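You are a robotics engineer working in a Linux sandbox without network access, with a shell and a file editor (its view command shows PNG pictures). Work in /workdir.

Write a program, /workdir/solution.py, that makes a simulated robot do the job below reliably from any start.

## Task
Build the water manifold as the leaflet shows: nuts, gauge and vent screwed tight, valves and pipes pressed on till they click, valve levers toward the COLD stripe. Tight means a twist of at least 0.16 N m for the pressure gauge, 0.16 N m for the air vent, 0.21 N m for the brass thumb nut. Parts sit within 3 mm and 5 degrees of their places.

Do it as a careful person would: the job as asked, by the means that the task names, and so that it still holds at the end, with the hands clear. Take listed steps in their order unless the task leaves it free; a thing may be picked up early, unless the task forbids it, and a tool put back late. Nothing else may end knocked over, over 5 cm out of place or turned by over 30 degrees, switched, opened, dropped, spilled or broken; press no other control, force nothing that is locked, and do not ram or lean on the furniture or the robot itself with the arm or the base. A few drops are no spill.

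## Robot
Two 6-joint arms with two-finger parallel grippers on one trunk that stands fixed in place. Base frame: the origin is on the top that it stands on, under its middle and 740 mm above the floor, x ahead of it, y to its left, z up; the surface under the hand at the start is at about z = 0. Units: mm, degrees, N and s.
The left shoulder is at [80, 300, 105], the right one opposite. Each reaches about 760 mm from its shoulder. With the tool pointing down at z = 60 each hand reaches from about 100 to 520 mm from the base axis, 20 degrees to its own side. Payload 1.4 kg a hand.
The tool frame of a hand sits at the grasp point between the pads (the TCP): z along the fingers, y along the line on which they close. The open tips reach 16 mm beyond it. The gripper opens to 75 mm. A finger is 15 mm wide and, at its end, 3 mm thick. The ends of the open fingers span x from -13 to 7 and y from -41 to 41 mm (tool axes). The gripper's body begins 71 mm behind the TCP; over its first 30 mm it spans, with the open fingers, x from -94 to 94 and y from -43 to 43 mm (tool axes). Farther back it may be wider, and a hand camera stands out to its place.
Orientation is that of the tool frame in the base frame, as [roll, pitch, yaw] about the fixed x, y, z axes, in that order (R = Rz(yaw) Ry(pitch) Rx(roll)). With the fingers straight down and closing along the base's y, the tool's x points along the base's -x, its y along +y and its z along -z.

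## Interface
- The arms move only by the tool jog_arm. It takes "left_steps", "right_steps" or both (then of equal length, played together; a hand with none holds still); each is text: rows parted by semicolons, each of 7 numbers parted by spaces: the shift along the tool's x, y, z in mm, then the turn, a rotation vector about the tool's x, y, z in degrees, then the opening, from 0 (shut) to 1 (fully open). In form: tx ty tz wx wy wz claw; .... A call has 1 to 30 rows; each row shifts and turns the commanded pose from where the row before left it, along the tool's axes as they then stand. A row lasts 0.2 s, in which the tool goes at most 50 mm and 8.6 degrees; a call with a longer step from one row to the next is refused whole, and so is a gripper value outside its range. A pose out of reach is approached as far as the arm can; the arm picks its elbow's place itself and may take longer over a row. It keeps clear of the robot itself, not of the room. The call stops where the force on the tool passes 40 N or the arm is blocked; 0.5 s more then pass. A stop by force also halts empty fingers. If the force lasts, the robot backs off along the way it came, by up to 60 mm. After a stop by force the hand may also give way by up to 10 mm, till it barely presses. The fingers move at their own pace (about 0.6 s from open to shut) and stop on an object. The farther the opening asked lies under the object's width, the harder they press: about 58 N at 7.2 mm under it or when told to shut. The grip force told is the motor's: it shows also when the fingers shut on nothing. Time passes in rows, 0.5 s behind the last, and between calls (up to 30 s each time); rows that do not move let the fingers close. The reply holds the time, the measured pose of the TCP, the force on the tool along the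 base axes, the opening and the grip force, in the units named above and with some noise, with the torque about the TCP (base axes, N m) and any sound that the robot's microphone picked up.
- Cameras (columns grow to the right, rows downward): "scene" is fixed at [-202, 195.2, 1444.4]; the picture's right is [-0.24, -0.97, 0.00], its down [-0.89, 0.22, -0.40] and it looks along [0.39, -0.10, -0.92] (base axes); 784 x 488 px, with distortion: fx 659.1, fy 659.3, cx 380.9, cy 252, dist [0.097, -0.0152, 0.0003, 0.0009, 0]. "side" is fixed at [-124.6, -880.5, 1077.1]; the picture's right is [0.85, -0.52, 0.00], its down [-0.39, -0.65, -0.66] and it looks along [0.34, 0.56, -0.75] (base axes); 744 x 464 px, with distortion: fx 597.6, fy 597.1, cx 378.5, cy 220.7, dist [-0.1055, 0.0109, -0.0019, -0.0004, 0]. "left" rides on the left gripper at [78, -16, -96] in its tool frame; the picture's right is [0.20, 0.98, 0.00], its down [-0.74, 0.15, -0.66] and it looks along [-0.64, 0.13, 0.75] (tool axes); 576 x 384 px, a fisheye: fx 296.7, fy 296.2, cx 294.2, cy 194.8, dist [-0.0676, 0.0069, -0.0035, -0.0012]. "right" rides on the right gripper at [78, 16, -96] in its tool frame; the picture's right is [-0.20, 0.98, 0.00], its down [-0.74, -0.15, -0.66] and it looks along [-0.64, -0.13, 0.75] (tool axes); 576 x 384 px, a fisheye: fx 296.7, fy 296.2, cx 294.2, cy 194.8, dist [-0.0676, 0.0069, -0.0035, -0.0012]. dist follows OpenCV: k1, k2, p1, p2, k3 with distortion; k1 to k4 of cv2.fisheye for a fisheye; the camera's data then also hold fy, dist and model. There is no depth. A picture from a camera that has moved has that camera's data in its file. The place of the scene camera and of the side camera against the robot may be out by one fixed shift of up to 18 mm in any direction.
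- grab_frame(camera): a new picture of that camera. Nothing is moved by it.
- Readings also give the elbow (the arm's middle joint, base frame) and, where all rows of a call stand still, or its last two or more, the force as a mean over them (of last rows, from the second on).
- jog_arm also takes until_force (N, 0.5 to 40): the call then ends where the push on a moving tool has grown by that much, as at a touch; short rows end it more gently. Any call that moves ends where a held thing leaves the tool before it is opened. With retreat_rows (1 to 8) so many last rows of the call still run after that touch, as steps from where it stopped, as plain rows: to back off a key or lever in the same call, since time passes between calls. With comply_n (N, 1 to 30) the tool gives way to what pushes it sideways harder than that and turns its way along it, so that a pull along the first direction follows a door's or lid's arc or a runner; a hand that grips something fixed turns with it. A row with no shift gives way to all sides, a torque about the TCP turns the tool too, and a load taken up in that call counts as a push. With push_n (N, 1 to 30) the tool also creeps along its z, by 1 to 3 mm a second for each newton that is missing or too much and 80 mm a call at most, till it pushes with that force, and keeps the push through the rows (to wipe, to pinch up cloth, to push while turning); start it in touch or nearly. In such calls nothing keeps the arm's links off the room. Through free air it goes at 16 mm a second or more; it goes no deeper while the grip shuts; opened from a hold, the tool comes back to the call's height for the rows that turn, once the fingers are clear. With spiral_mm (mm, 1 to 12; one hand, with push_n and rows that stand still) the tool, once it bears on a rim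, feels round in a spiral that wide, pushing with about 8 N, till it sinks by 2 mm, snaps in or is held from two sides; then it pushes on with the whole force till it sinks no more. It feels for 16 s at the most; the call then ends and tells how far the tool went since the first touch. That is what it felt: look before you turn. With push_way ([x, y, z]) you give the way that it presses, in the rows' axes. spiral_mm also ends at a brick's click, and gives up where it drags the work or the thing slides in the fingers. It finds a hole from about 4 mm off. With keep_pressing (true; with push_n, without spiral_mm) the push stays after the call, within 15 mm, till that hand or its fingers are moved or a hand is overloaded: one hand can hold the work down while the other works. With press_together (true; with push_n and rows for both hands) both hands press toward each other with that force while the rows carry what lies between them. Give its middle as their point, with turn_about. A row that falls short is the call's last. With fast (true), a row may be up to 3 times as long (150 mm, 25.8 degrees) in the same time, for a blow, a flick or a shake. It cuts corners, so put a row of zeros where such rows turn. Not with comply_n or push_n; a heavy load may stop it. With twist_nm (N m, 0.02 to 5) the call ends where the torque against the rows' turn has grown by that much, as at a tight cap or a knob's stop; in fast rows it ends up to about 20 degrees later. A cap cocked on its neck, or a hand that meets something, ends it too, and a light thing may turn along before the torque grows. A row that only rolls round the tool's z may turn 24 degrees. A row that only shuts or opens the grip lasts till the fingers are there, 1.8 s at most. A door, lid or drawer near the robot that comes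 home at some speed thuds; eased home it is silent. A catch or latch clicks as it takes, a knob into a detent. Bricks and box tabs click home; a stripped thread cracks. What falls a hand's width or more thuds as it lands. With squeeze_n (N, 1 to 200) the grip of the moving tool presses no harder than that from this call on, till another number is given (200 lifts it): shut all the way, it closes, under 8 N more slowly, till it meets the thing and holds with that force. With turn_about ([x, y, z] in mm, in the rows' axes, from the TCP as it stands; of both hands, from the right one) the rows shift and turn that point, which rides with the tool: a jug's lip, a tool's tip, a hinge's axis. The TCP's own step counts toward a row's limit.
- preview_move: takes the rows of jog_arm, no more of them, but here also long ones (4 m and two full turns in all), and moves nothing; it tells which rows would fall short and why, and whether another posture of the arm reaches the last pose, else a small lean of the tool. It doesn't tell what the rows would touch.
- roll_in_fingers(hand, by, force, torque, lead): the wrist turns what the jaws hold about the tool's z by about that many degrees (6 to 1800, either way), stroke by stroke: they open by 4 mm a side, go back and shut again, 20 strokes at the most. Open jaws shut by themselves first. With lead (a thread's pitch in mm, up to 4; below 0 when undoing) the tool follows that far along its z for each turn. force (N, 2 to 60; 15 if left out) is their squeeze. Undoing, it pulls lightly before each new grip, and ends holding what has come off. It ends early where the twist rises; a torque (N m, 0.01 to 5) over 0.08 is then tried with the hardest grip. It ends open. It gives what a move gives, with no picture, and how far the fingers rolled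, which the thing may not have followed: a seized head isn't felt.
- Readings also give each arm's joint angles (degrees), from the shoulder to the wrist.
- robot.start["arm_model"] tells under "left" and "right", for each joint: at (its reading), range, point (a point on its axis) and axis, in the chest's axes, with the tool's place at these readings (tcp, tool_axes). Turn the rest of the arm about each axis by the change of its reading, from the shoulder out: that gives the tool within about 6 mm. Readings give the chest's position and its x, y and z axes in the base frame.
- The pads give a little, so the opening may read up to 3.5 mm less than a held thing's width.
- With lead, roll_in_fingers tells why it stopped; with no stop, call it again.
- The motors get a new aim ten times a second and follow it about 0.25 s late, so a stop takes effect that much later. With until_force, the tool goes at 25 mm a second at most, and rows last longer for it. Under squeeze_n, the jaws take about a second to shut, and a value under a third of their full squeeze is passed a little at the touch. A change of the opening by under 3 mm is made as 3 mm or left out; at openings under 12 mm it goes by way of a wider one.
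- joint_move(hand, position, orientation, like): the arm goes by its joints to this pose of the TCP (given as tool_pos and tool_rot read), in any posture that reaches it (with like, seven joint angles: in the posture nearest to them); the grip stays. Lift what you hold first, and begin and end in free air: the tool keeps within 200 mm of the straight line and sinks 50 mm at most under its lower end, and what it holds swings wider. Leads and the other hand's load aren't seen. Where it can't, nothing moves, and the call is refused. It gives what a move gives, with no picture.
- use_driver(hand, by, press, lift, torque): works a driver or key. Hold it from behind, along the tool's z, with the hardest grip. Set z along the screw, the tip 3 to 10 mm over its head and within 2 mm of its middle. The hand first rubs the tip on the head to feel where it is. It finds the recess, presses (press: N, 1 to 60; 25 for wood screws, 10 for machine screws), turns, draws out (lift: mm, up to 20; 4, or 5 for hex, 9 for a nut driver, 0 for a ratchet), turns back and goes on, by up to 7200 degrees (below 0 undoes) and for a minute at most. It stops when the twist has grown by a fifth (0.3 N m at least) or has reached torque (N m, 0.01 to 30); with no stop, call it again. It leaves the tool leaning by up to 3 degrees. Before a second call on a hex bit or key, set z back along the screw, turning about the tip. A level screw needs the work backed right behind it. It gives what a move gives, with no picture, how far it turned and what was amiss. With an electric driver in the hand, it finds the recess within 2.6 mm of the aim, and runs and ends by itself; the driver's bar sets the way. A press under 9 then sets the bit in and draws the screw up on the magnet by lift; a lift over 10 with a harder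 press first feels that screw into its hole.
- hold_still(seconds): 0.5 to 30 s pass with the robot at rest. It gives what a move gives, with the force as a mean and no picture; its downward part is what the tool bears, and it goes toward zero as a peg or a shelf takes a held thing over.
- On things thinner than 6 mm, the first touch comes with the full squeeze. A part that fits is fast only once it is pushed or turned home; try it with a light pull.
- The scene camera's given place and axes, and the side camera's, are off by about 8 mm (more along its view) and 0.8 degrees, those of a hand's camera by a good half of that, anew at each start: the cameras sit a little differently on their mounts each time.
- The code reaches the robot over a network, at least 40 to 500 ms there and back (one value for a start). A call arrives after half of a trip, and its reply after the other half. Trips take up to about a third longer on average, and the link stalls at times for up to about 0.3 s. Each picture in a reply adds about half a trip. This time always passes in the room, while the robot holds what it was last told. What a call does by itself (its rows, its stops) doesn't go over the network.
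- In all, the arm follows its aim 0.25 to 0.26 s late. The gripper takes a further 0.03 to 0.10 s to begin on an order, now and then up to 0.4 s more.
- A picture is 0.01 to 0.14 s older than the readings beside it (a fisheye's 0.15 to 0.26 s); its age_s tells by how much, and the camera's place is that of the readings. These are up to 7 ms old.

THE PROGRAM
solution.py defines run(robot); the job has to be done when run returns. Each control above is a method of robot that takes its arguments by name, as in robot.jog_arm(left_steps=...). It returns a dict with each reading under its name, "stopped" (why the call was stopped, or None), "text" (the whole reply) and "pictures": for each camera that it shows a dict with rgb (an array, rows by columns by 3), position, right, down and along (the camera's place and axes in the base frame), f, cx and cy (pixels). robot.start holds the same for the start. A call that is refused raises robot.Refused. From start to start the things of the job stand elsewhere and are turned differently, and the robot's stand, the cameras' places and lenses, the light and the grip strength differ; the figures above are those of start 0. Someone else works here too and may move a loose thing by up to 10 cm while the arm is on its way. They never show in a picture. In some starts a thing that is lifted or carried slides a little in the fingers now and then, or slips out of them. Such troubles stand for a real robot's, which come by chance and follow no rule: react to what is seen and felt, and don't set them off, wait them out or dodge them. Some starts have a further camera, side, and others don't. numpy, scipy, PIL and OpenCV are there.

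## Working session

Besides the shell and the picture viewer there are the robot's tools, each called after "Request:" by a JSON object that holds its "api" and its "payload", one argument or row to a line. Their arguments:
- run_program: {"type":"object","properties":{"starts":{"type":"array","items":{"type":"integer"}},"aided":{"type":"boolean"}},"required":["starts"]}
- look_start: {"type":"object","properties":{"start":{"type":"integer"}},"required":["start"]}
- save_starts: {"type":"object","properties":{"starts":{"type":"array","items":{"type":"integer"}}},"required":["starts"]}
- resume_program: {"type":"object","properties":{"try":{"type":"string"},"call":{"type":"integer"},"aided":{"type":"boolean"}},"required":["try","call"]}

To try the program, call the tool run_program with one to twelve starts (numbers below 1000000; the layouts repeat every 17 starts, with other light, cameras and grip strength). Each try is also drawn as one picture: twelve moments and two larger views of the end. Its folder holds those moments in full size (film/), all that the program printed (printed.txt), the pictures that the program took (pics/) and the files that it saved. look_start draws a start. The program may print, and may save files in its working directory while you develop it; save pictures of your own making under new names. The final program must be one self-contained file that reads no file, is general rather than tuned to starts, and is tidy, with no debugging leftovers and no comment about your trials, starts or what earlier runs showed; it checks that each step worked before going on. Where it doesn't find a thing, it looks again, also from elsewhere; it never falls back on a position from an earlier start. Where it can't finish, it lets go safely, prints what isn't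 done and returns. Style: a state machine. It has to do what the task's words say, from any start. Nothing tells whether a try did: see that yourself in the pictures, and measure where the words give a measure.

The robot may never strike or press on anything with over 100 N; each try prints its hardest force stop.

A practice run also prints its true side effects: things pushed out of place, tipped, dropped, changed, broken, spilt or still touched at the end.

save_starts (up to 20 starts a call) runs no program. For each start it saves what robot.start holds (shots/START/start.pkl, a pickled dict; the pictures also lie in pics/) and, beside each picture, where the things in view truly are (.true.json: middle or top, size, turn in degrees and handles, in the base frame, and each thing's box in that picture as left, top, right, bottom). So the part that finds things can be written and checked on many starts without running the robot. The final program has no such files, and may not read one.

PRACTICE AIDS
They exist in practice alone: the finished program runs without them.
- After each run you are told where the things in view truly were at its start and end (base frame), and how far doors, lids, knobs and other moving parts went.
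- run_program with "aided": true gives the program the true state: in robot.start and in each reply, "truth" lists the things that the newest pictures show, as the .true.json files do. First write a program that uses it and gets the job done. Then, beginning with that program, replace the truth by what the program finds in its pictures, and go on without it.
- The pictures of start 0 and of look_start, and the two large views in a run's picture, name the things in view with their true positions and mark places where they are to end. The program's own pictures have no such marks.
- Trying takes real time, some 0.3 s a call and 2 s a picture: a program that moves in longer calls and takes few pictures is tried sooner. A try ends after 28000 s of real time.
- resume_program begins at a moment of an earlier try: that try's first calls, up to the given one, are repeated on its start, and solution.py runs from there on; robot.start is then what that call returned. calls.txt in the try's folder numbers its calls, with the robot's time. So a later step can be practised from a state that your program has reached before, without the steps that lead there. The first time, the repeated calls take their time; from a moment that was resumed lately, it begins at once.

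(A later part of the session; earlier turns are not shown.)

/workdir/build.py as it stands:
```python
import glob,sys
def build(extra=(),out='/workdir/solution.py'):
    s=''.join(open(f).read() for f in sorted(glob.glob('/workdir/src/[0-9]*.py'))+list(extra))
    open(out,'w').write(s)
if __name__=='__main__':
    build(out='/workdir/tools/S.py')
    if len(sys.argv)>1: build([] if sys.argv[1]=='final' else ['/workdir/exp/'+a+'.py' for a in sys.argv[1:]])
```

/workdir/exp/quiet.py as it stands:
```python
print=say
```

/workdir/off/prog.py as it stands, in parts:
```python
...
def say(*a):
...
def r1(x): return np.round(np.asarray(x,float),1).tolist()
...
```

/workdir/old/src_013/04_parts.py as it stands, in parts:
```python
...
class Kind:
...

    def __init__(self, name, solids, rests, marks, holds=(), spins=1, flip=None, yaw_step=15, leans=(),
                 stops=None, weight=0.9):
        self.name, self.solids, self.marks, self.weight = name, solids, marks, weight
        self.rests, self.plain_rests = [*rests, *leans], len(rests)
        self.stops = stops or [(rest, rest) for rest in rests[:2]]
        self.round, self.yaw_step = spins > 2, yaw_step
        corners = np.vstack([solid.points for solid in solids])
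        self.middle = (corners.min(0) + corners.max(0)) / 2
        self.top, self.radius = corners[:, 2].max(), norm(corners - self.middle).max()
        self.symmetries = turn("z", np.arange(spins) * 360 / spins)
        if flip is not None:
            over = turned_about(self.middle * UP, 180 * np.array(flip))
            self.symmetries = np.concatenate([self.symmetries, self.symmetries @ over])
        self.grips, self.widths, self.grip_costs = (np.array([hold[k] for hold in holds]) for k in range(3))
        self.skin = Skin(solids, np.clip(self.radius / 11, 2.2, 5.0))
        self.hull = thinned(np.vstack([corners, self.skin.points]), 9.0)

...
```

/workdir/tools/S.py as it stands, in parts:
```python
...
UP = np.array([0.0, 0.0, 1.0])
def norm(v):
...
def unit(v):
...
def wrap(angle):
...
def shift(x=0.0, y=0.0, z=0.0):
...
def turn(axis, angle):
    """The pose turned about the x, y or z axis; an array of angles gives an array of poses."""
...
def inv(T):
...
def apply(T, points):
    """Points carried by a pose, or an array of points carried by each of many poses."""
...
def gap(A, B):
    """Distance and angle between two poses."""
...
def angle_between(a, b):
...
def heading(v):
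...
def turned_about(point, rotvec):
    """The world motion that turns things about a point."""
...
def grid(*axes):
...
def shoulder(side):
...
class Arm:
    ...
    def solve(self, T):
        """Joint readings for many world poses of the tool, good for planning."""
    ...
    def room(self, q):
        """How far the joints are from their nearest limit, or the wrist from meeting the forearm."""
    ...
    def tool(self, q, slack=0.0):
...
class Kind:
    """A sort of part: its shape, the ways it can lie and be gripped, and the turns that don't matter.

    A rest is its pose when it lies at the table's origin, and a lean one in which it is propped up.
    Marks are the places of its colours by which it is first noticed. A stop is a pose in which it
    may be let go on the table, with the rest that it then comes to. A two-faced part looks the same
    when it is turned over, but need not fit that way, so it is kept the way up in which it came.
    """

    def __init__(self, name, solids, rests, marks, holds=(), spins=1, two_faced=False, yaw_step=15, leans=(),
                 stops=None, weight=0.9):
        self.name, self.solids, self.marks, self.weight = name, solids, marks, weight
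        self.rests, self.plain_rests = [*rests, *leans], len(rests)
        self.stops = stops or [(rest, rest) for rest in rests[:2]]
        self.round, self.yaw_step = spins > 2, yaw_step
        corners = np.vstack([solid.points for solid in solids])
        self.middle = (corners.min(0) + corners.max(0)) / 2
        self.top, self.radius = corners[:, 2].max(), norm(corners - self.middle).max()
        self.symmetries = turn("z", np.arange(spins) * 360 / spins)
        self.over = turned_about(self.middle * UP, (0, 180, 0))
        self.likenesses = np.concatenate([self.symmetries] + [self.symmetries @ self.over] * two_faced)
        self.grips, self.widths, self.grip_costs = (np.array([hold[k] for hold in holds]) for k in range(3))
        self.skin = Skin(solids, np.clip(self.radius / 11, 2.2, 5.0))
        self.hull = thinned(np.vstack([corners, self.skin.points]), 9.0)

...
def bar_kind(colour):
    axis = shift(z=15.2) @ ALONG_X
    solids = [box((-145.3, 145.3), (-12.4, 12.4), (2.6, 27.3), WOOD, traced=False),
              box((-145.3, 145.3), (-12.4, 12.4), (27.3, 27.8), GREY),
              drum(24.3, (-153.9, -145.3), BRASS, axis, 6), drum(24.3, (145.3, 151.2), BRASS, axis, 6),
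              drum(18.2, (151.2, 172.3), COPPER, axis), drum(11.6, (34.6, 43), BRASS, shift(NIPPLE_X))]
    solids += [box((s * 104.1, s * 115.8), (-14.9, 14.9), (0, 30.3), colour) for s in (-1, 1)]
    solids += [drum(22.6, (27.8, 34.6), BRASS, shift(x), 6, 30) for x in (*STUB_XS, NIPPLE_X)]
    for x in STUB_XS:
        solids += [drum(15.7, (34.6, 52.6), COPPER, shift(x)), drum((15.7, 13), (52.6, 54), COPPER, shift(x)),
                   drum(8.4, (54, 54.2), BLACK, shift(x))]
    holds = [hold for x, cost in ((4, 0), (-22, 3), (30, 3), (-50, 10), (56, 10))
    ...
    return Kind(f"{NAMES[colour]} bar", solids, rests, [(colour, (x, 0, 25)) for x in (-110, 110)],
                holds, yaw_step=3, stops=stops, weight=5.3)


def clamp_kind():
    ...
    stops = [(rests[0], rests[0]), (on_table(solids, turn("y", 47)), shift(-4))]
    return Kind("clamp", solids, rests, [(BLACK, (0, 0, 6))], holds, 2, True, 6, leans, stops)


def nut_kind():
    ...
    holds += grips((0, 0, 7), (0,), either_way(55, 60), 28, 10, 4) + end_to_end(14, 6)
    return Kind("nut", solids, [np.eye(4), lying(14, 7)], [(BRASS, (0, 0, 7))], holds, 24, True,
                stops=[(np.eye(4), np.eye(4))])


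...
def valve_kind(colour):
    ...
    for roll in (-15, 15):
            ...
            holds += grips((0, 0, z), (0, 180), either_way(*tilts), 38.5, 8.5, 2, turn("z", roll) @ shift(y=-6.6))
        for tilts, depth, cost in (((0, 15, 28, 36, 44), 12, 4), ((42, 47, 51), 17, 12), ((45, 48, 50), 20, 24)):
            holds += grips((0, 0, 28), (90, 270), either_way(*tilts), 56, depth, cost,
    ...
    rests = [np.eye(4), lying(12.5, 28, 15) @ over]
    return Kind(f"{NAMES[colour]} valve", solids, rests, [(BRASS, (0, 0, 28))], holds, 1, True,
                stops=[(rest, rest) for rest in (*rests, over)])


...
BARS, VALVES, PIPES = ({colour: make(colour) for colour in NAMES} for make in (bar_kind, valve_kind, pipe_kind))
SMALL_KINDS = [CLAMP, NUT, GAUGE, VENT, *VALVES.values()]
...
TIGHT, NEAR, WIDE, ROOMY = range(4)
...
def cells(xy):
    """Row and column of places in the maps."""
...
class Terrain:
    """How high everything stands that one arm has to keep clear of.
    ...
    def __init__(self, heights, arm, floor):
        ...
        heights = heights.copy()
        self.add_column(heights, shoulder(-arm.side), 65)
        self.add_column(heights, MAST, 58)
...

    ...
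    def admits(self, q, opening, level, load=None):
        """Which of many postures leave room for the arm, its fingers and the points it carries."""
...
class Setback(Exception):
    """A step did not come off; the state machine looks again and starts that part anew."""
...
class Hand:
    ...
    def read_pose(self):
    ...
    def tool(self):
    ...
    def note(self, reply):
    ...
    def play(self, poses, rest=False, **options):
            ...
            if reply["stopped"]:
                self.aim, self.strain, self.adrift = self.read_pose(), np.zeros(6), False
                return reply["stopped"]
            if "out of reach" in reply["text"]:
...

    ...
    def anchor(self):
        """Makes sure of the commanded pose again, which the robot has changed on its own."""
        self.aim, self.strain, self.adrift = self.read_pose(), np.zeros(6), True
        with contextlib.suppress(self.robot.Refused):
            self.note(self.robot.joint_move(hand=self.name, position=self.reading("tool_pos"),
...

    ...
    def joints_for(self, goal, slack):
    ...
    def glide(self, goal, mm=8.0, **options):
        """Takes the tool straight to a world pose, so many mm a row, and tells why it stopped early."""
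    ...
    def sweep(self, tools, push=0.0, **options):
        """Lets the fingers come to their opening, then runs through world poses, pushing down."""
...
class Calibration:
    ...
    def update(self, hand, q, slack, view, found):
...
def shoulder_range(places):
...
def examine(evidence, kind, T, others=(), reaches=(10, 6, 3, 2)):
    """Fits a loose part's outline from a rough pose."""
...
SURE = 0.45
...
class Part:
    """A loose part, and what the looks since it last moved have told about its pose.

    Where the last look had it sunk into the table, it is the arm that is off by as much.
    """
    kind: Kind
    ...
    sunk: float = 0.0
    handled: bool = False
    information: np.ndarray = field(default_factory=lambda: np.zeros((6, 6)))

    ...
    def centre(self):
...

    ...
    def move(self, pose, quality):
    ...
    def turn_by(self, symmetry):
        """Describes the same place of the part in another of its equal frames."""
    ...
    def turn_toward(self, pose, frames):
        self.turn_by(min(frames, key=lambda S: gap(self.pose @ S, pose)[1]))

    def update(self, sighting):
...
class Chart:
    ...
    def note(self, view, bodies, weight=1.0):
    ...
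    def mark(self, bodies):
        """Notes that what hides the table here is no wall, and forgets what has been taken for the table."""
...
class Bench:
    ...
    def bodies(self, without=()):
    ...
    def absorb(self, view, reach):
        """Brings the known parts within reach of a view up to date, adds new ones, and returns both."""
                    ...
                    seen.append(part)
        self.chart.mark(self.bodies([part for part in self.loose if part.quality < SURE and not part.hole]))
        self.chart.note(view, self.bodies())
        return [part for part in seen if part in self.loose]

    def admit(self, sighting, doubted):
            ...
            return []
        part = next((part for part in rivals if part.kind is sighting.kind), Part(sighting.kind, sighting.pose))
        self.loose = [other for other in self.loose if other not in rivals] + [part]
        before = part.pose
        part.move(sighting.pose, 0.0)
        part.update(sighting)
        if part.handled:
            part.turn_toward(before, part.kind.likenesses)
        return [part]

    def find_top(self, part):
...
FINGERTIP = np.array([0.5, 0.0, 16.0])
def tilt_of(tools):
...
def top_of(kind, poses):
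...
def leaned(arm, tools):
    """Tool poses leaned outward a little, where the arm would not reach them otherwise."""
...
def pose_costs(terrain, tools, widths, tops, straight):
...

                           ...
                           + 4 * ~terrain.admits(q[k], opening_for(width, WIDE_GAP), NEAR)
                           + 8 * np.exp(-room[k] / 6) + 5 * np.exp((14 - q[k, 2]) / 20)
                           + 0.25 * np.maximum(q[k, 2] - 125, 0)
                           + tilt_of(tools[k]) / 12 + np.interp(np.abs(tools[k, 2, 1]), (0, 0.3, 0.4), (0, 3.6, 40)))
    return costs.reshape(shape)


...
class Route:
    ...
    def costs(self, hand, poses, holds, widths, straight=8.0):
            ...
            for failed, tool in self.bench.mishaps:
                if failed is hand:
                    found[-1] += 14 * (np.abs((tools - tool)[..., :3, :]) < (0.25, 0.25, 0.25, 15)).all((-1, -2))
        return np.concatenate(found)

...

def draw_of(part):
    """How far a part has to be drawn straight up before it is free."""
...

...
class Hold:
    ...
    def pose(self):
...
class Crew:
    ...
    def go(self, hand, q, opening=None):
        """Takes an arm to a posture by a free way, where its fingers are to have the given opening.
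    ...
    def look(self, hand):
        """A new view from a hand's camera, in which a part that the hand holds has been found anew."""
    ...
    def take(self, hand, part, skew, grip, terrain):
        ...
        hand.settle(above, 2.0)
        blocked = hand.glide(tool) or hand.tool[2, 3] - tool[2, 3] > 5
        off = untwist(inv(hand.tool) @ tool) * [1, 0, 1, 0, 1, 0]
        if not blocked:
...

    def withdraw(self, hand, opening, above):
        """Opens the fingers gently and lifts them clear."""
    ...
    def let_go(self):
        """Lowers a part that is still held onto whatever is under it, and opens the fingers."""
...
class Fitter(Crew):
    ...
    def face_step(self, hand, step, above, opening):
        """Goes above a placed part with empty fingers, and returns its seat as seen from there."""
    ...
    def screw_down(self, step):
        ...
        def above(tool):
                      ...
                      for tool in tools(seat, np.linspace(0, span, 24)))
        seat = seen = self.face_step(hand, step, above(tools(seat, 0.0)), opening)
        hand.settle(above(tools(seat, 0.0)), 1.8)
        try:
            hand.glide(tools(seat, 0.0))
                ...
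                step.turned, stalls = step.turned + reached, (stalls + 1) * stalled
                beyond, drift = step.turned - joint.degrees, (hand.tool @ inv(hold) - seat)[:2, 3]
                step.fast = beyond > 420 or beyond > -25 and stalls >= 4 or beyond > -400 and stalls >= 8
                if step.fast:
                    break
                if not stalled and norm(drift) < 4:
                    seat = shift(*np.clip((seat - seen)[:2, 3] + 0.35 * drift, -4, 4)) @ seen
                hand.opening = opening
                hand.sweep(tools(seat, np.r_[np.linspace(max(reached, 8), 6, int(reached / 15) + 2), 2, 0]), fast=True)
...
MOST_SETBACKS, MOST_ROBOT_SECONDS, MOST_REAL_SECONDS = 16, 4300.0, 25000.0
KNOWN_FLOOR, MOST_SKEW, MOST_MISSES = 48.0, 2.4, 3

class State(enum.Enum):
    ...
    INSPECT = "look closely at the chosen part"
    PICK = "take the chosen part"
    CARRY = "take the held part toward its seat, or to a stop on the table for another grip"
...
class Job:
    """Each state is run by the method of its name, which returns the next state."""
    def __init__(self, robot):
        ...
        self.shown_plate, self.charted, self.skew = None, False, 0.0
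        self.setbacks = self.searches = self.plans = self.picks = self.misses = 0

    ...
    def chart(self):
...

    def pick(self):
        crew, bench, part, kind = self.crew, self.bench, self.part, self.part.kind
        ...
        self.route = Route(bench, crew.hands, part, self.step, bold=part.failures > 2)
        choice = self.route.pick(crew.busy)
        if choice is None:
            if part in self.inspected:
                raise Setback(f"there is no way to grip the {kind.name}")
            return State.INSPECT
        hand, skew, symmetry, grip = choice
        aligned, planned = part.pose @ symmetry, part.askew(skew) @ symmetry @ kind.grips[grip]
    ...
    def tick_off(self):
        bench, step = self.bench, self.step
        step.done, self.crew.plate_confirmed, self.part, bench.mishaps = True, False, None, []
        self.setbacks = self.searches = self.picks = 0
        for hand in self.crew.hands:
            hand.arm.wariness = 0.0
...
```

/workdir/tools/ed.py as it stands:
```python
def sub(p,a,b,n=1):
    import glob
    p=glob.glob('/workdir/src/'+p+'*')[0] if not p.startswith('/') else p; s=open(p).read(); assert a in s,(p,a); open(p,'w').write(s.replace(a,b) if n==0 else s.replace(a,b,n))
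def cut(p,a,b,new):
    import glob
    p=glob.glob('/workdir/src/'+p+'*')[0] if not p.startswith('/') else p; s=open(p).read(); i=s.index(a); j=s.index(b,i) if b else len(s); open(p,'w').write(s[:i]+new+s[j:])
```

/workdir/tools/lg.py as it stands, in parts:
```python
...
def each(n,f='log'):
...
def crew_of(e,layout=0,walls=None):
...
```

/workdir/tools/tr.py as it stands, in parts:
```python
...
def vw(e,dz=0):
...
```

```bash
cd /workdir && cat src/02_arm.py && cat exp/lab.py | head -150
```

```text
# -------------------------------------------------------------------------------- kinematics

SIDE = {"left": 1, "right": -1}
LIMITS = np.array([[-148, 173], [-88, 118], [2, 175], [-88, 88], [2, 178], [-118, 118]], float)
UPPER_ARM, FOREARM, FOREARM_BEND = 264.0, np.hypot(245, 60), np.degrees(np.arctan2(60, 245))
WRIST_LINK = 73.9
TOOL = np.array([44.0, 0.0, 166.3])
MAST = np.array([-15.0, 0.0])
HOME = np.array([0.0, 25.0, 75.0, 81.0, 90.0, 0.0])
LINK_MASSES = ((1, 1.3, (0, 0, 130)), (2, 1.0, (-50, 0, 130)), (3, 0.45, (0, 0, 50)),
               (4, 0.4, (0, 0, 20)), (5, 0.75, (5, 0, 75)))


def shoulder(side):
    return np.array([60.0, 300.0 * side, 105.0])


def link_frames(side, q):
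    """The poses of the six links and of the tool."""
    q = np.moveaxis(np.asarray(q, float), -1, 0)
    steps = (shift(*shoulder(side)) @ turn("z", -side * q[0]),
             shift(20) @ turn("y", q[1]),
             shift(z=UPPER_ARM) @ turn("y", q[2]),
             shift(-60, 0, 245) @ turn("y", q[3]),
             shift(z=WRIST_LINK) @ turn("x", -side * (q[4] - 90)),
             turn("z", -side * q[5]),
             shift(*TOOL))
    return list(itertools.accumulate(steps, np.matmul))


def forward(side, q):
    return link_frames(side, q)[-1]


def inverse(side, T):
    """The joint angles for tool poses; NaN where they are out of reach."""
    wrist = T[..., :3, 3] - T[..., :3, :3] @ TOOL - shoulder(side)
    azimuth = heading(wrist)
    R = turn("z", -azimuth) @ T
    lean = -np.degrees(np.arcsin(np.clip(R[..., 1, 2], -1, 1)))
    pitch = np.arctan2(R[..., 0, 2], R[..., 2, 2]) % (2 * np.pi)
    roll = heading((turn("x", -lean) @ turn("y", -np.degrees(pitch)) @ R)[..., 0])
    r = norm(wrist[..., :2]) - 20 - WRIST_LINK * np.sin(pitch)
    h = wrist[..., 2] - WRIST_LINK * np.cos(pitch)
    cosine = (r * r + h * h - UPPER_ARM ** 2 - FOREARM ** 2) / (2 * UPPER_ARM * FOREARM)
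    bend = np.arccos(np.where(np.abs(cosine) <= 1, cosine, np.nan))
    q2 = np.degrees(np.arctan2(r, h)
                    - np.arctan2(FOREARM * np.sin(bend), UPPER_ARM + FOREARM * np.cos(bend)))
    q3 = np.degrees(bend) + FOREARM_BEND
    return np.stack([-side * azimuth, q2, q3, np.degrees(pitch) - q2 - q3,
                     90 - side * lean, -side * roll], -1)


def margin(q):
    """How far the joints are from their nearest limit."""
    return np.nan_to_num(np.minimum(q - LIMITS[:, 0], LIMITS[:, 1] - q).min(-1), nan=-99.0)


def joint_axes(side, frames):
    signs = (-side, 1, 1, 1, -side, -side)
    return np.array([s * F[:3, k] for F, k, s in zip(frames, (2, 1, 1, 1, 0, 2), signs)])


def jacobian(side, q, point):
    """How a point of the tool moves (m) and turns when each joint turns by 1 rad."""
    frames = link_frames(side, q)
    axes, pivots = joint_axes(side, frames), np.array([F[:3, 3] for F in frames[:6]])
    return np.c_[np.cross(axes, (apply(frames[6], point) - pivots) / 1000), axes]


def gravity_torque(side, q):
    frames = link_frames(side, q)
    axes, pivots = joint_axes(side, frames), np.array([F[:3, 3] for F in frames[:6]])
    torque = np.zeros(6)
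    for link, mass, centre in LINK_MASSES:
        arm = (apply(frames[link], centre) - pivots)[:link + 1] / 1000
        torque[:link + 1] += 9.81 * mass * (arm[:, 1] * -axes[:link + 1, 0]
                                            + arm[:, 0] * axes[:link + 1, 1])
    return torque


class Arm:
    """An arm as it truly is: its joints' zeros, its stand and its tool's length are a little off."""

    USUAL = np.array([-0.15, 0.25, -0.2, 0, -0.2, 0.15, 0, 0.8, 1.8, 0, -0.65, -1.4])
    SPREAD = np.array([0.35, 0.6, 0.45, 2.3, 0.8, 1.8, 1.5, 1.2, 1.5, 0.4, 0.55, 0.7])
    FLEX = np.array([0, 0.02, 0.13, 0, 0, 0])
    PLAY = np.array([0.13, 0, 0, 0.14, 0.14, 0.14])

    def __init__(self, side, errors=USUAL):
        self.side, self.tip = side, shift(z=errors[11])
        self.zeros = errors[:6] + self.sag(HOME, 0.0)
        tilt = turned_about(shoulder(side), np.r_[errors[9:11], 0])
        astray = tilt @ forward(side, HOME + self.zeros) @ self.tip - forward(side, HOME)
        self.stand = shift(*(errors[6:9] * [1, side, 1] - astray[:3, 3])) @ tilt
        self.offsets, self.wariness = errors[:6], 0.0

    def sag(self, q, slack):
        """How far the links lie from their motors; slack is the first joint's, from -1 to 1."""
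        torque = gravity_torque(self.side, q)
        return self.FLEX * torque + self.PLAY * np.r_[slack, np.tanh(torque[1:] / 0.1)]

    def frames(self, q):
        """World poses of the links and the tool for many joint readings, good for planning."""
        return [self.stand @ F for F in link_frames(self.side, q + self.zeros)]

    def solve(self, T):
        """Joint readings for many world poses of the tool, good for planning."""
        return inverse(self.side, inv(self.stand) @ T @ inv(self.tip)) - self.zeros

    def room(self, q):
        """How far the joints are from their nearest limit, or the wrist from meeting the forearm."""
        return np.fmin(margin(q), 92.5 - self.offsets[3] - 0.1 * q[..., 1] - q[..., 3])

    def reach(self, T):
        return self.room(self.solve(T))

    def tool(self, q, slack=0.0):
        return self.stand @ forward(self.side, q + self.offsets + self.sag(q, slack)) @ self.tip

    def exact(self, T, slack=0.0):
        q = self.solve(T)
        return q + self.zeros - self.offsets - self.sag(q, slack)


import pickle, os, re, traceback, resource
np.set_printoptions(precision=1,suppress=True,linewidth=200)
NOW=[0.0]; TRUTH=[None]; PICS=[0]; JOB=[None]
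def say(*a):
    with open('say.txt','a') as f: f.write(f'[{NOW[0]:.0f}] '+' '.join(map(str,a))+'\n')
def put(name,e):
    with open(name+'.pkl','ab') as f: pickle.dump(e,f)
def remark(r): return [l for l in (r.get('text') or '').split('\n') if l and not l.startswith(('left_','right_','chest','time_s')) and 'joints allow' not in l]
def startno():
    m=re.search(r'start(\d+)',os.getcwd()); return int(m.group(1)) if m else int(os.environ.get('START',0))
def after(cls,name):
    def deco(f):
        old=getattr(cls,name)
        def new(s,*a,**k):
            r=old(s,*a,**k); f(s,r,*a,**k); return r
        setattr(cls,name,new)
    return deco
def r1(x): return np.round(np.asarray(x,float),1).tolist()
def caller():
    return [f.name for f in traceback.extract_stack()[:-2] if f.name not in ('new','run','<module>','play','steer','wrapped','logged')][-5:]
@after(Hand,'note')
def _(s,_r,reply):
    NOW[0]=reply['time_s']; rm=remark(reply)
    put('trace',dict(hand=s.name,aim=s.aim,q=s.q,tool=s.tool,opening=s.opening,r={k[len(s.name)+1:]:v for k,v in reply.items() if k.startswith(s.name)},t=NOW[0],text=rm,stopped=reply['stopped'],by=caller()))
    if reply['stopped'] or any('heard' in l for l in rm): say('   !',caller()[-3:],' | '.join(rm)[:160])
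LAST=[None]
def flush():
    if LAST[0] is not None: put('log',LAST[0]); LAST[0]=None
def picture(s):
    if not s.rested: s.play([s.aim])
    g=s.robot.grab_frame(camera=s.name); p=g['pictures'][s.name]; TRUTH[0]=g.get('truth') or TRUTH[0]; flush(); PICS[0]+=1; B=JOB[0].bench; h=JOB[0].crew.hold
    LAST[0]=dict(n=PICS[0],tag=' '.join(caller()[-3:]),hand=s.name,pic=p,q=s.q,slack=s.slack,width=s.width,truth=TRUTH[0],tool=s.tool,mount=s.mount,tone=s.tone,t=NOW[0],bodies=[],
        chart=np.array([B.chart.seen,B.chart.wood,B.chart.ridges,B.chart.stood_on],np.float16),errors=JOB[0].calibration and JOB[0].calibration.state,plate=B.plate,rack=B.rack,loose=[(x.kind.name,x.pose,x.quality,x.hole) for x in B.loose],steps=[(x.placed,x.fast,x.turned) for x in B.steps],hold=h and (h.part.kind.name,h.grasp,h.score),step=JOB[0].step and B.steps.index(JOB[0].step))
    return p
Hand.picture=picture
KINDS=[PLATE,CLAMP,NUT,GAUGE,VENT,*BARS.values(),*VALVES.values(),*PIPES.values()]
_fit=fit; FITS=[]
def fit(view,solids,T,*a,**k):
    f=_fit(view,solids,T,*a,**k); name=next((k.name for k in KINDS if k.solids is solids),'assembly'); FITS.append((name,round(f.score,2),f.count)); del FITS[:-4]
    if LAST[0] and view.rgb is LAST[0]['pic']['rgb']: LAST[0]['bodies'].append((name,f.pose,f.score,f.count))
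    return f
def logged(name):
    old=getattr(Job,name)
    def wrapped(s):
        c=time.process_time(); JOB[0]=s
        if name not in ('choose','search'): say(name.upper(),(f'{s.bench.steps.index(s.step)}:{s.step.kind.name}' if s.step else ''),(r1(s.part.centre),round(float(s.part.quality),2)) if s.part and name in ('pick','inspect') else '')
        try: return old(s)
        except Exception as e:
            say('  ##',type(e).__name__,e,'' if isinstance(e,Setback) else traceback.format_exc()); raise
        finally:
            if time.process_time()-c>8 and not os.environ.get('START'): say('   cpu',round(time.process_time()-c))
    setattr(Job,name,wrapped)
for _s in State:
    if _s is not State.END: logged(_s.name.lower())
@after(Calibration,'update')
def _(s,r,hand,q,slack,view,found):
    if not r or found.score<.75: say('   calib',hand.name,r,round(found.score,2))
@after(Job,'chart_anew')
def _(s,r): say('   plate',r1(s.calibration.state[24:]),'errors',r1(s.calibration.state[:24])); stock(s.bench)
def stock(B): say('   stock',', '.join(f'{p.kind.name} {p.centre.round().astype(int).tolist()} {p.quality:.2f}' for p in B.loose if not p.hole),'| rack',B.rack is not None)
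@after(Job,'search')
def _(s,r):
    say('SEARCH',s.crew.busy.name,'lacking',[k.name for k in KINDS[1:] if s.bench.lacking(k,SURE)>0],'->',r.name)
    if r is not State.CHOOSE or not any(s.bench.lacking(k,SURE)>0 for k in KINDS[1:]): stock(s.bench)
@after(Route,'pick')
def _(s,r,busy):
    if r: t=s.part.askew(r[1])@r[2]@s.kind.grips[r[3]]; say('   route',r[0].name,'grip',r[3],'skew'*int(r[1].any()) and r1(r[1]),'tilt',round(tilt_of(t)),'finish',round(min(s.finish[r[0]][r[3]],999)),'onward',round(min(s.onward[r[0]][r[3]],999)))
@after(Route,'put')
def _(s,r,*a,**k):
    if r[0] is not None: say('   stop at',r1(r[0][0][:3,3]))
_feel=Crew.feel
def feel(s,view):
    g=s.hold.grasp; _feel(s,view); m=s.hold.part.kind.middle; say(f'   #{PICS[0]} feel {s.hold.score:.2f}',r1(apply(s.hold.grasp,m)-apply(g,m)),r1(untwist(s.hold.grasp@inv(g))[3:]))
Crew.feel=feel
@after(Crew,'take')
def _(s,r,hand,part,*a): say(f'   #{PICS[0]} took q{part.quality:.2f}',r1(part.centre),'width',hand.width,'F',r1(hand.reading('wrist_force')))
@after(Fitter,'sight_seat')
def _(s,r,view,step): say(f'   #{PICS[0]} seat',FITS[-2 if step.carrier else -1:],r1(untwist(inv(s.bench.plate@step.seat)@r)))
@after(Fitter,'see_placed')
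def _(s,r,step):
    say(f'   placed? fit {r[0].fit.score:.2f} n{r[0].fit.count} share {r[0].share:.2f} vis {r[0].visible:.2f}',r1(r[1]),'turned',round(step.turned),'fast',step.fast)
    if TRUTH[0]:
        P=[t for t in TRUTH[0] if 'backplate' in t['name']]; ts=[t for t in TRUTH[0] if step.kind.name.split()[-1] in t['name']]
        if P and ts:
            c=apply(s.bench.plate@step.seat,step.kind.middle); t=min(ts,key=lambda t:norm(c-t['centre'])); T=shift(*P[0]['centre'][:2])@turn('z',P[0]['yaw'])
            say('   truth',t['name'],r1(apply(inv(T),t['centre'])),round(wrap(t['yaw']-P[0]['yaw'])),t['tilt'],t['foot_top_z'],'plate',P[0]['centre'][:2],P[0]['yaw'])
@after(Groping,'missed')
def _(s,r,offset):
    c=JOB[0].crew; say('   peck',r1(FOOT[0]),'tilt',round(tilt_of(c.hold.hand.tool)),'F',r1(c.hold.hand.reading('wrist_force')))
FOOT=[None]
@after(Fitter,'foot')
def _(s,r,seat): FOOT[0]=r
@after(Fitter,'lay')
def _(s,r,step,seat): say('   laid',r,r1(FOOT[0]))
@after(Hand,'exert')
def _(s,r,forces,point,**k): say('   exert',round(-forces[-1][2]),'tool',r1(s.tool[:3,3]),'F',r1(s.reading('wrist_force')))
@after(Fitter,'press')
def _(s,r,step,seat): say('   pressed',step.fast,r1(s.foot(seat)))
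@after(Fitter,'thumb')
def _(s,r,step): say('   thumbed',step.fast)
@after(Fitter,'screw_on')
def _(s,r,step,seat): say('   screwed on',s.hold.span,r1(s.foot(seat)))
@after(Fitter,'best_strokes')
def _(s,r,step): say('   strokes',r[0].name,'tilt',round(tilt_of(r[1])),'span',r[3])
@after(Hand,'sweep')
def _(s,r,tools,push=0,**k):
    if push: say('   stroke lag',round(wrap(heading(s.tool[:3,1])-heading(tools[-1][:3,1])),1),'off',r1((s.tool-tools[-1])[:3,3]),'w',s.width,'turned',round(JOB[0].step.turned),'M',s.reading('moment')[2],k,(r or '')[:60])
@after(Hand,'anchor')
def _(s,r): say('   anchor',s.adrift)
@after(Job,'finish')
def _(s,r): flush(); say('END cpu',round(time.process_time()),'MB',resource.getrusage(0).ru_maxrss//1024,'pics',PICS[0])
```

```bash
cd /workdir/tools && cat > e1.py <<'EOF'
from ed import *
# bar direction
sub('04','''    may be let go on the table, with the rest that it then comes to. A two-faced part looks the same
    when it is turned over, but need not fit that way, so it is kept the way up in which it came.
''','''    may be let go on the table, with the rest that it then comes to. After a half turn about its flip
    axis a part looks much the same, but need not fit that way, so it is kept the way round that it came.
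''')
sub('04','spins=1, two_faced=False, yaw_step=15','spins=1, flip=None, yaw_step=15')
sub('04','''        self.over = turned_about(self.middle * UP, (0, 180, 0))
        self.likenesses = np.concatenate([self.symmetries] + [self.symmetries @ self.over] * two_faced)
''','''        self.over = shift(*self.middle * UP) @ turn(flip, 180) @ shift(*-self.middle * UP) if flip else None
        self.likenesses = np.concatenate([self.symmetries, self.symmetries @ self.over]) if flip else self.symmetries
''')
sub('04','holds, yaw_step=3, stops=stops, weight=5.3','holds, 1, "z", 3, stops=stops, weight=5.3')
sub('04','holds, 2, True, 6','holds, 2, "y", 6')
sub('04','holds, 24, True,','holds, 24, "y",',0)
sub('04','holds, 1, True,','holds, 1, "y",')
sub('04',', ((42, 47, 51), 17, 12), ((45, 48, 50), 20, 24)):',', ((42, 47, 51), 17, 12)):')
sub('08','''    Where the last look had it sunk into the table, it is the arm that is off by as much.
''','''    Where the last look had it sunk into the table, it is the arm that is off by as much. A bar's
    backing is how much more of its outline has been seen this way round than end for end.
''')
sub('08','''    handled: bool = False
''','''    backing: float = 0.0
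    handled: bool = False
''')
sub('08','''        self.turn_by(min(frames, key=lambda S: gap(self.pose @ S, pose)[1]))
''','''        poses = self.pose @ frames
        turns = [gap(T, pose)[1] for T in poses] + 2 * angle_between(poses[:, :3, 2], pose[:3, 2])
        self.turn_by(frames[turns.argmin()])
''')
sub('08','''        self.chart.mark(self.bodies([part for part in self.loose if part.quality < SURE and not part.hole]))
        self.chart.note(view, self.bodies())
        return [part for part in seen if part in self.loose]
''','''        seen = [part for part in seen if part in self.loose]
        for part in seen:
            if part.kind in BARS.values():
                self.find_inlet(evidence, part)
        self.chart.mark(self.bodies([part for part in self.loose if part.quality < SURE and not part.hole]))
        self.chart.note(view, self.bodies())
        return seen
''')
sub('08','''        part = next((part for part in rivals if part.kind is sighting.kind), Part(sighting.kind, sighting.pose))
        self.loose = [other for other in self.loose if other not in rivals] + [part]
        before = part.pose
        part.move(sighting.pose, 0.0)
        part.update(sighting)
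        if part.handled:
            part.turn_toward(before, part.kind.likenesses)
        return [part]
''','''        strays = [part for part, doubt in doubted.items()
                  if part.handled and doubt.refuted and norm(part.centre - sighting.centre) < 120]
        part = next((part for part in rivals + strays if part.kind is sighting.kind), Part(sighting.kind, sighting.pose))
        self.loose = [other for other in self.loose if other not in (*rivals, part)] + [part]
        doubted.pop(part, None)
        before = part.pose
        part.move(sighting.pose, 0.0)
        part.update(sighting)
        if part.handled or part.backing:
            part.turn_toward(before, part.kind.likenesses)
        return [part]

    def find_inlet(self, evidence, bar):
        """Weighs one more look at which end of a bar is its inlet."""
        kept, flipped = (examine(evidence, bar.kind, T, self.bodies([bar]), (5, 3, 2)).fit
                         for T in bar.pose @ bar.kind.likenesses)
        bar.backing += kept.score * kept.count - flipped.score * flipped.count
        if bar.backing < 0:
            bar.turn_by(bar.kind.over)
            bar.backing *= -1
''')
# costs
sub('09','''                           + 8 * np.exp(-room[k] / 6) + 5 * np.exp((14 - q[k, 2]) / 20)
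                           + 0.25 * np.maximum(q[k, 2] - 125, 0)
''','''                           + 8 * np.exp(-room[k] / 6) + 14 * np.exp((14 - q[k, 2]) / 20)
                           + (0.3 + arm.wariness / 8) * np.maximum(q[k, 2] - 125, 0)
''')
sub('09','''                if failed is hand:
                    found[-1] += 14 * (np.abs((tools - tool)[..., :3, :]) < (0.25, 0.25, 0.25, 15)).all((-1, -2))
''','''                same_spot = norm(apply(tools - tool, [FINGERTIP])[..., 0, :]) < 10
                found[-1] += 8 * (same_spot & (np.abs(tools[..., :3, 1] @ tool[:3, 1]) > 0.95))
                if failed is hand:
                    found[-1] += 10 * (np.abs((tools - tool)[..., :3, :]) < (0.25, 0.25, 0.25, 15)).all((-1, -2))
''')
sub('09','''def draw_of(part):''','''def drag_stroke(bench, arm, part):
    """Tool poses in which shut fingers, laid flat over a far part, draw it a free way toward the arm."""
    way, tilt, roll, beyond = grid((0, -15, 15, -30, 30), (45, 50, 55, 60), (-90, 90), (14, 6, -2, -10)).T
    frames = shift(*part.centre[:2]) @ turn("z", heading(part.centre - shoulder(arm.side)) + way)
    poses, path = inv(frames) @ part.pose, frames[:, None] @ shift(np.arange(0, -101, -10))
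    tips = shift(apply(poses, part.kind.hull)[..., 0].max(-1) + beyond, 0, 6)
    tools = path @ (tips @ turn("y", 180 - tilt) @ turn("z", roll) @ shift(*-FINGERTIP))[:, None]
    heights, q = bench.heights([part]), arm.solve(tools)
    free = Terrain(heights, arm, 0.0).admits(q.reshape(-1, 6), 0, TIGHT).reshape(q.shape[:2]) & (q[..., 2] > 25)
    free &= (heights[cells(apply(path @ poses[:, None], part.kind.hull)[..., :2])] < 1).all(-1)
    lengths = np.cumprod(free, 1).sum(1)
    best = np.argmax(8 * lengths + beyond - 0.3 * np.abs(way) - 0.5 * tilt)
    return tools[best, :lengths[best]]


def draw_of(part):''')
sub('10','''        blocked = hand.glide(tool) or hand.tool[2, 3] - tool[2, 3] > 5
''','''        stopped = hand.glide(tool) or hand.tool[2, 3] - tool[2, 3] > 3 and hand.glide(tool)
        blocked = bool(stopped) or hand.tool[2, 3] - tool[2, 3] > 5
''')
sub('10','''    def withdraw(self, hand, opening, above):''','''    def drag(self, part):
        """Draws a part that lies too far for a grip toward the nearer arm."""
        hand = self.hands[bool(part.centre[1] < 0)]
        tools = drag_stroke(self.bench, hand.arm, part)
        if len(tools) < 4:
            raise Setback(f"no finger gets behind the {part.kind.name}")
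        before, after = leaned(hand.arm, shift(z=top_of(part.kind, part.pose) + 12) @ tools[[0, -1]])
        self.go(hand, hand.joints_for(before, 0.0), 0)
        part.move(shift(*0.7 * (tools[-1] - tools[0])[:3, 3]) @ part.pose, 0.0)
        part.handled = True
        if not hand.glide(tools[0], 6):
            hand.sweep(tools, 2.0)
        hand.glide(after, rest=True)

    def withdraw(self, hand, opening, above):''')
sub('05','shoulder(-arm.side), 65)','shoulder(-arm.side), 76)')
sub('06','''self.read_pose(), np.zeros(6), False
                return reply''','''self.read_pose(), np.zeros(6), True
                return reply''')
sub('11','''        seat = seen = self.face_step(hand, step, above(tools(seat, 0.0)), opening)
''','''        seen = self.face_step(hand, step, above(tools(seat, 0.0)), opening)
        seat = shift(z=1) @ seen
''')
sub('11','''                beyond, drift = step.turned - joint.degrees, (hand.tool @ inv(hold) - seat)[:2, 3]
''','''                beyond, felt = step.turned - joint.degrees, hand.tool @ inv(hold)
''')
sub('11','''                if not stalled and norm(drift) < 4:
                    seat = shift(*np.clip((seat - seen)[:2, 3] + 0.35 * drift, -4, 4)) @ seen
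''','''                drift = np.r_[0.35 * (felt - seat)[:2, 3], 0.5 * (step.rise - (felt - seen)[2, 3])]
                if not stalled and norm(drift[:2]) < 1.4:
                    seat = shift(*np.clip((seat - seen)[:3, 3] + drift, (-4, -4, -2), 4)) @ seen
''')
sub('12','KNOWN_FLOOR, MOST_SKEW, MOST_MISSES = 48.0, 2.4, 3','KNOWN_FLOOR, MOST_SKEW, MOST_MISSES, MOST_DRAGS = 48.0, 2.4, 3, 4\nEASY_RANGE, GRIP_RANGE = 560.0, 655.0')
sub('12','''    PICK = "take''','''    DRAG = "draw the chosen part nearer, if it lies too far for a grip"
    PICK = "take''')
sub('12','self.picks = self.misses = 0','self.picks = self.misses = self.drags = 0')
sub('12','''    def pick(self):''','''    def drag(self):
        self.drags += 1
        self.inspected.discard(self.part)
        self.crew.drag(self.part)
        return State.INSPECT

    def pick(self):''')
sub('12','''        choice = self.route.pick(crew.busy)
        if choice is None:
            if part in self.inspected:
                raise Setback(f"there is no way to grip the {kind.name}")
            return State.INSPECT
''','''        distance = shoulder_range(part.centre)
        may_drag = distance > EASY_RANGE and kind in SMALL_KINDS and self.drags < MOST_DRAGS
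        choice = None if may_drag and distance > GRIP_RANGE - 30 * part.failures else self.route.pick(crew.busy)
        if choice is None:
            if part not in self.inspected:
                return State.INSPECT
            if may_drag:
                return State.DRAG
            raise Setback(f"there is no way to grip the {kind.name}")
''')
sub('12','''        step.done, self.crew.plate_confirmed, self.part, bench.mishaps = True, False, None, []
        self.setbacks = self.searches = self.picks = 0
''','''        step.done, self.crew.plate_confirmed, self.part = True, False, None
        self.setbacks = self.searches = self.picks = self.drags = 0
''')
EOF
python e1.py && cd .. && python build.py && awk 'length>120{print FILENAME": "FNR}' src/*.py; cat tools/lg.py; ls exp; cat tools/all.sh
```

```text
src/08_bench.py: 292
from tr import *
import os
KINDS={k.name:k for k in [PLATE,CLAMP,NUT,GAUGE,VENT,*BARS.values(),*VALVES.values(),*PIPES.values()]}
def folder(n): return f'/workdir/off/{n}' if isinstance(n,int) else glob.glob(f'/workdir/runs/{n}')[0]
def each(n,f='log'):
    with open(folder(n)+f'/{f}.pkl','rb') as fh:
        while True:
            try: yield pickle.load(fh)
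            except EOFError: return
def entry(n,k): return next(e for e in each(n) if e['n']==k)
def at(n,t): return [e for e in each(n) if e['t']<=t+.5][-1]
class Rb: pass
def crew_of(e,layout=0,walls=None):
    r=Rb(); r.start=start(layout%17); C=Fitter(r); B=C.bench; B.plate,B.rack=e['plate'],e['rack']; C.floor=48.
    B.loose=[Part(KINDS[k],T,q,h) for k,T,q,h in e['loose']]
    for s,x in zip(B.steps,e['steps']): s.placed,s.fast,s.turned=x
    if e.get('chart') is not None: B.chart.seen,B.chart.wood,B.chart.ridges,B.chart.stood_on=[np.asarray(x,float) for x in e['chart'][:3]]+[e['chart'][3]>0]
    for h in C.hands:
        h.q=PARKED
        if e.get('errors') is not None: h.arm=Arm(h.side,e['errors'][12*(h.side<0):][:12])
        if h.name==e['hand']: h.q,h.slack,h.mount,h.tone,C.busy=e['q'],e['slack'],e['mount'],e['tone'],h; h.reply=dict(h.reply); h.reply[h.name+'_grip_width']=e['width']
    return C
def shown(e,s=1.5,crop=None,extra=(),only=None):
    v=vw(e); C=crew_of(e); last={}
    for name,T,sc,cnt in e['bodies']:
        if sc>.3 and (only is None or name in only): last[name,tuple((T[:2,3]/25).round())]=(KINDS[name].solids if name in KINDS else C.bench.assembly(),T)
    return over(v,list(last.values())+list(extra),s,crop)
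def topmap(C,marks=()):
    H=C.bench.heights(); im=cv2.applyColorMap(np.clip(H*2.5,0,255).astype(np.uint8),cv2.COLORMAP_TURBO)[...,::-1].copy(); im[H<1]=np.where(np.kron(C.bench.chart.bare(),np.ones((4,4)))[H<1,None],200,120)
    for p in [shoulder(1),shoulder(-1),*marks]: r,c=cells(np.asarray(p)[:2]); cv2.circle(im,(int(c),int(r)),4,(255,0,255),2)
    return im[::-1,::-1]
b1.py
b2.py
base.py
c1.py
closeups.py
e1.py
e2.py
fric.py
lab.py
quiet.py
#!/bin/bash
# all.sh JOBS FLAG starts...   (runs the program as built with 'lab' only)
j=$1; f=$2; shift 2; cd /workdir/tools; mkdir -p ../off; cat ../src/[0-9]*.py ../exp/lab.py > ../off/prog.py
printf '%s\n' "$@" | xargs -P $j -I{} sh -c "PROG=/workdir/off/prog.py nice -n 19 timeout 3000 python world.py {} $f > ../off/{}.out 2>&1"
```

```bash
cd /workdir/tools && cat > e2.py <<'EOF'
from ed import *
sub('08','''        part = next((part for part in rivals + strays if part.kind is sighting.kind), Part(sighting.kind, sighting.pose))
''','''        known = [part for part in rivals + strays if part.kind is sighting.kind]
        part = known[0] if known else Part(sighting.kind, sighting.pose)
''')
EOF
python e2.py && cd .. && python build.py && cd tools && cat > t80.py <<'EOF'
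from lg import *
import sys,time
for n in map(int,sys.argv[1:]):
  R=f'016_start{n}'; es=[e for e in each(R) if e['t']<260]
  last=es[-1]; first=next(e for e in es if e['loose'])
  C=crew_of(first,n); B=C.bench; B.loose=[]; B.rack=None
  for e in es:
    if e['hold']: break
    e=dict(e); h=[x for x in C.hands if x.name==e['hand']][0]
    e['tool']=h.arm.tool(e['q'],e['slack']); e['mount']=[x for x in es if x['hand']==e['hand']][-1]['mount']; e['tone']=[x for x in es if x['hand']==e['hand']][-1]['tone']
    t=time.process_time(); seen=B.absorb(vw(e),520); out=[]
    for p in seen:
        if 'bar' in p.kind.name:
            tr=[t for x in es for t in (x['truth'] or []) if p.kind.name.split()[0]+' banded' in t['name']][0]
            out.append(f"{p.kind.name} back {p.backing:.0f} dyaw {wrap(heading(p.pose[:3,0])-tr['yaw']):.0f} q{p.quality:.2f}")
    print(n,e['n'],e['tag'][-20:],out)
EOF
python t80.py 87 2>&1 | tail -30
cat > t81.py <<'EOF'
from lg import *
e=[e for e in each('016_start88') if e['step']==8][0]
C=crew_of(e,88); B=C.bench
for p in B.loose:
    if shoulder_range(p.centre)>560:
        h=C.hands[bool(p.centre[1]<0)]
        for extra in (0,15,30,45,60):
            P=Part(p.kind,shift(*extra*unit((p.centre-shoulder(h.side))*[1,1,0]))@p.pose); keep=B.loose; B.loose=[x for x in keep if x is not p]+[P]
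            T=drag_stroke(B,h.arm,P); B.loose=keep
            if len(T):
                q=h.arm.solve(T); tip=apply(T[0],FINGERTIP); ab=leaned(h.arm,shift(z=top_of(p.kind,p.pose)+12)@T[[0,-1]])
                print(p.kind.name,round(shoulder_range(P.centre)),len(T),'tilt',round(tilt_of(T[0])),'tip',tip-P.centre,q[0],q[-1],h.arm.solve(ab)[:,2])
            else: print(p.kind.name,round(shoulder_range(P.centre)),'none')
EOF
python t81.py
```

```text
87 4  _run_code calibrate ['red bar back 14 dyaw 1 q0.32']
87 5  _run_code calibrate ['red bar back 26 dyaw 0 q0.32']
87 6  _run_code calibrate []
87 7  _run_code calibrate ['blue bar back 21 dyaw 1 q0.30', 'red bar back 39 dyaw 1 q0.32']
87 8  _run_code calibrate ['blue bar back 40 dyaw 1 q0.31']
87 9  _run_code calibrate ['blue bar back 67 dyaw 0 q0.41', 'red bar back 55 dyaw 0 q0.32']
87 10  _run_code calibrate ['blue bar back 82 dyaw 0 q0.41', 'red bar back 65 dyaw 0 q0.32']
87 11 run_code search look []
87 12 run_code search look ['blue bar back 89 dyaw 0 q0.45']
87 13 run_code search look ['blue bar back 118 dyaw 0 q0.65', 'red bar back 70 dyaw 0 q0.67']
87 14 run_code search look []
87 15 run_code search look []
87 16 run_code search look ['blue bar back 145 dyaw 0 q0.65', 'red bar back 93 dyaw 0 q0.67']
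87 17 run_code search look []
87 18 run_code search look []
87 19 run_code search look []
87 20 run_code search look []
87 21 run_code search look []
87 22 run_code search look ['blue bar back 156 dyaw 0 q0.65', 'red bar back 102 dyaw 0 q0.67']
87 23 run_code search look []
87 24 run_code search look ['blue bar back 189 dyaw 0 q0.65', 'red bar back 130 dyaw 0 q0.67']
87 25 run_code search look []
87 26 run_code search look []
87 27 run_code search look []
87 28 run_code search look []
87 29 un_code inspect look ['blue bar back 229 dyaw 0 q0.77', 'red bar back 169 dyaw 0 q0.71']
87 30 un_code inspect look ['blue bar back 260 dyaw 0 q0.77', 'red bar back 212 dyaw 0 q0.72']
87 31 un_code inspect look ['blue bar back 297 dyaw 0 q0.79', 'red bar back 229 dyaw 0 q0.72']
87 32 un_code inspect look ['blue bar back 320 dyaw 0 q0.79', 'red bar back 300 dyaw 0 q0.72']
87 33 _run_code pick look ['blue bar back 337 dyaw 0 q0.79', 'red bar back 312 dyaw 0 q0.72']
red valve 689 9 tilt 45 tip [ 18.92 -17.81  -8.82] [-38.72  74.03  26.55  31.81  95.58 -89.4 ] [-38.03  46.96  78.75   6.71  96.06 -88.91] [32.95 74.78]
red valve 704 9 tilt 60 tip [ 19.15 -30.98  -8.82] [-36.    78.88  28.38  11.83 111.37 -81.13] [-32.69  54.73  76.73 -11.71 114.16 -79.24] [18.27 74.71]
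red valve 719 8 tilt 60 tip [ 24.75 -23.29  -8.82] [-38.83  74.49  37.64   5.23  96.04 -90.45] [-38.26  54.13  78.45 -15.2   96.53 -90.16] [33.13 76.57]
red valve 734 9 tilt 60 tip [ 18.92 -17.81  -8.82] [-38.88  78.91  28.68   9.77  95.99 -90.47] [-38.23  53.52  79.67 -15.81  96.55 -90.15] [19.74 77.81]
red valve 749 8 tilt 60 tip [ 7.27 -6.84 -8.82] [-38.87  78.14  30.25   8.97  96.   -90.47] [-38.31  55.39  75.95 -13.96  96.48 -90.19] [22.87 74.02]
blue valve 590 9 tilt 45 tip [33.89  3.81 -5.55] [-32.38  55.28  61.89  22.59  66.13  57.75] [-38.56  41.75  86.1   14.53  62.48  52.11] [57.22 82.47]
blue valve 605 9 tilt 45 tip [17.99  2.02 -5.55] [-33.21  56.04  60.36  23.68  65.62  57.01] [-39.46  42.48  84.7   15.63  61.97  51.25] [55.55 81.02]
blue valve 620 none
blue valve 635 none
blue valve 650 none
red valve 632 11 tilt 50 tip [ 38.89 -18.21  -4.84] [-63.91  68.89  38.38  27.24  63.68  59.96] [-71.23  47.62  78.47  11.72  58.87  53.53] [30.62 75.23]
red valve 647 11 tilt 55 tip [ 38.89 -18.21  -4.84] [-64.29  71.2   37.67  20.67  61.14  62.19] [-71.55  49.95  78.28   4.66  55.91  56.14] [31.4  75.63]
red valve 662 11 tilt 60 tip [ 38.89 -18.21  -4.84] [-64.59  74.54  35.17  14.57  58.83  64.82] [-71.77  52.75  77.53  -2.73  53.23  59.27] [30.06 75.52]
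red valve 677 9 tilt 45 tip [ 18.2  -26.07  -4.84] [-59.61  69.82  34.45  27.95  89.16  84.17] [-60.39  45.54  80.86   5.86  88.62  83.62] [22.6  77.45]
red valve 692 10 tilt 50 tip [ 18.2  -26.07  -4.84] [-59.59  70.33  37.17  19.73  88.86  84.45] [-60.47  45.12  85.76  -3.62  88.19  83.89] [29.6  83.01]
```

```bash
cd /workdir && cat > exp/drag.py <<'EOF'

GRIP_RANGE=590.0
TRIED=[]
_choose=Job.choose
def choose(s):
    r=_choose(s)
    if s.crew.floor>KNOWN_FLOOR or r in (State.CHART,State.SURVEY,State.CALIBRATE): return r
    far=[p for p in s.bench.loose if p.kind in SMALL_KINDS and (shoulder_range(p.centre)>590 or p.handled and p not in TRIED)]
    far=[p for p in far if p not in TRIED and p.failures<3]
    if not far or len(TRIED)>=3: return State.FINISH
    s.part=max(far,key=lambda p:(p.handled,shoulder_range(p.centre))); s.step=next(x for x in s.bench.steps if x.kind is s.part.kind); s.drags=0
    return State.INSPECT
Job.choose=choose
def carry(s):
    TRIED.append(s.crew.hold.part); s.crew.look(s.crew.hold.hand); s.crew.let_go(); return State.CHOOSE
Job.carry=carry
@after(Crew,'drag')
def _(s,r,part): say('   dragged',r1(part.centre))
EOF
tools/all.sh 2 n 2 12; tail -n 3 off/2.out off/12.out; grep -c '##' off/2/say.txt off/12/say.txt;  grep '##' off/2/say.txt off/12/say.txt
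```

```text
==> off/2.out <==
The manifold is built.
RESULT 2 robot 1912s calls 679 real 152s bad []0 setbacks 0 hits 4 stops 13 torques [0.41, 0.41, 0.49, 0.45]

==> off/12.out <==
The manifold is built.
RESULT 12 robot 1851s calls 653 real 140s bad []0 setbacks 0 hits 3 stops 13 torques [0.41, 0.41, 0.47, 0.45]
off/2/say.txt:0
off/12/say.txt:0
```

```bash
cd /workdir && tools/all.sh 2 n 14 4 3 16; tail -n 2 off/{14,4,3,16}.out;  grep '##\|DRAG' off/{14,4,3,16}/say.txt; python build.py lab quiet drag
```

```text
==> off/14.out <==
The manifold is built.
RESULT 14 robot 1805s calls 628 real 126s bad []0 setbacks 0 hits 3 stops 12 torques [0.41, 0.41, 0.48, 0.45]

==> off/4.out <==
The manifold is built.
RESULT 4 robot 1754s calls 640 real 121s bad []0 setbacks 0 hits 6 stops 11 torques [0.41, 0.41, 0.5, 0.45]

==> off/3.out <==
Not done: the blue pipe of panel 8 is not fitted.
RESULT 3 robot 1428s calls 459 real 105s bad ['red valve:loose', 'blue valve:loose', 'blue valve:loose']10 setbacks 17 hits 8 stops 9 torques [0.41, 0.41, 0.47, 0.45]

==> off/16.out <==
The manifold is built.
RESULT 16 robot 1821s calls 667 real 124s bad []0 setbacks 1 hits 2 stops 14 torques [0.41, 0.41, 0.47, 0.45]
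off/3/say.txt:[1377] DRAG 10:red valve 
off/3/say.txt:[1402] DRAG 10:red valve 
off/3/say.txt:[1428]   ## LinAlgError SVD did not converge Traceback (most recent call last):
off/3/say.txt:[1428]   ## LinAlgError SVD did not converge Traceback (most recent call last):
off/3/say.txt:[1428]   ## LinAlgError SVD did not converge Traceback (most recent call last):
off/3/say.txt:[1428]   ## LinAlgError SVD did not converge Traceback (most recent call last):
off/3/say.txt:[1428]   ## LinAlgError SVD did not converge Traceback (most recent call last):
off/3/say.txt:[1428]   ## LinAlgError SVD did not converge Traceback (most recent call last):
off/3/say.txt:[1428]   ## LinAlgError SVD did not converge Traceback (most recent call last):
off/3/say.txt:[1428]   ## LinAlgError SVD did not converge Traceback (most recent call last):
off/3/say.txt:[1428]   ## LinAlgError SVD did not converge Traceback (most recent call last):
off/3/say.txt:[1428]   ## LinAlgError SVD did not converge Traceback (most recent call last):
off/3/say.txt:[1428]   ## LinAlgError SVD did not converge Traceback (most recent call last):
off/3/say.txt:[1428]   ## LinAlgError SVD did not converge Traceback (most recent call last):
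off/3/say.txt:[1428]   ## LinAlgError SVD did not converge Traceback (most recent call last):
off/3/say.txt:[1428]   ## LinAlgError SVD did not converge Traceback (most recent call last):
off/3/say.txt:[1428]   ## LinAlgError SVD did not converge Traceback (most recent call last):
off/3/say.txt:[1428]   ## LinAlgError SVD did not converge Traceback (most recent call last):
off/3/say.txt:[1428]   ## LinAlgError SVD did not converge Traceback (most recent call last):
off/16/say.txt:[1767]   ## Setback the blue pipe does not go onto its seat 
```

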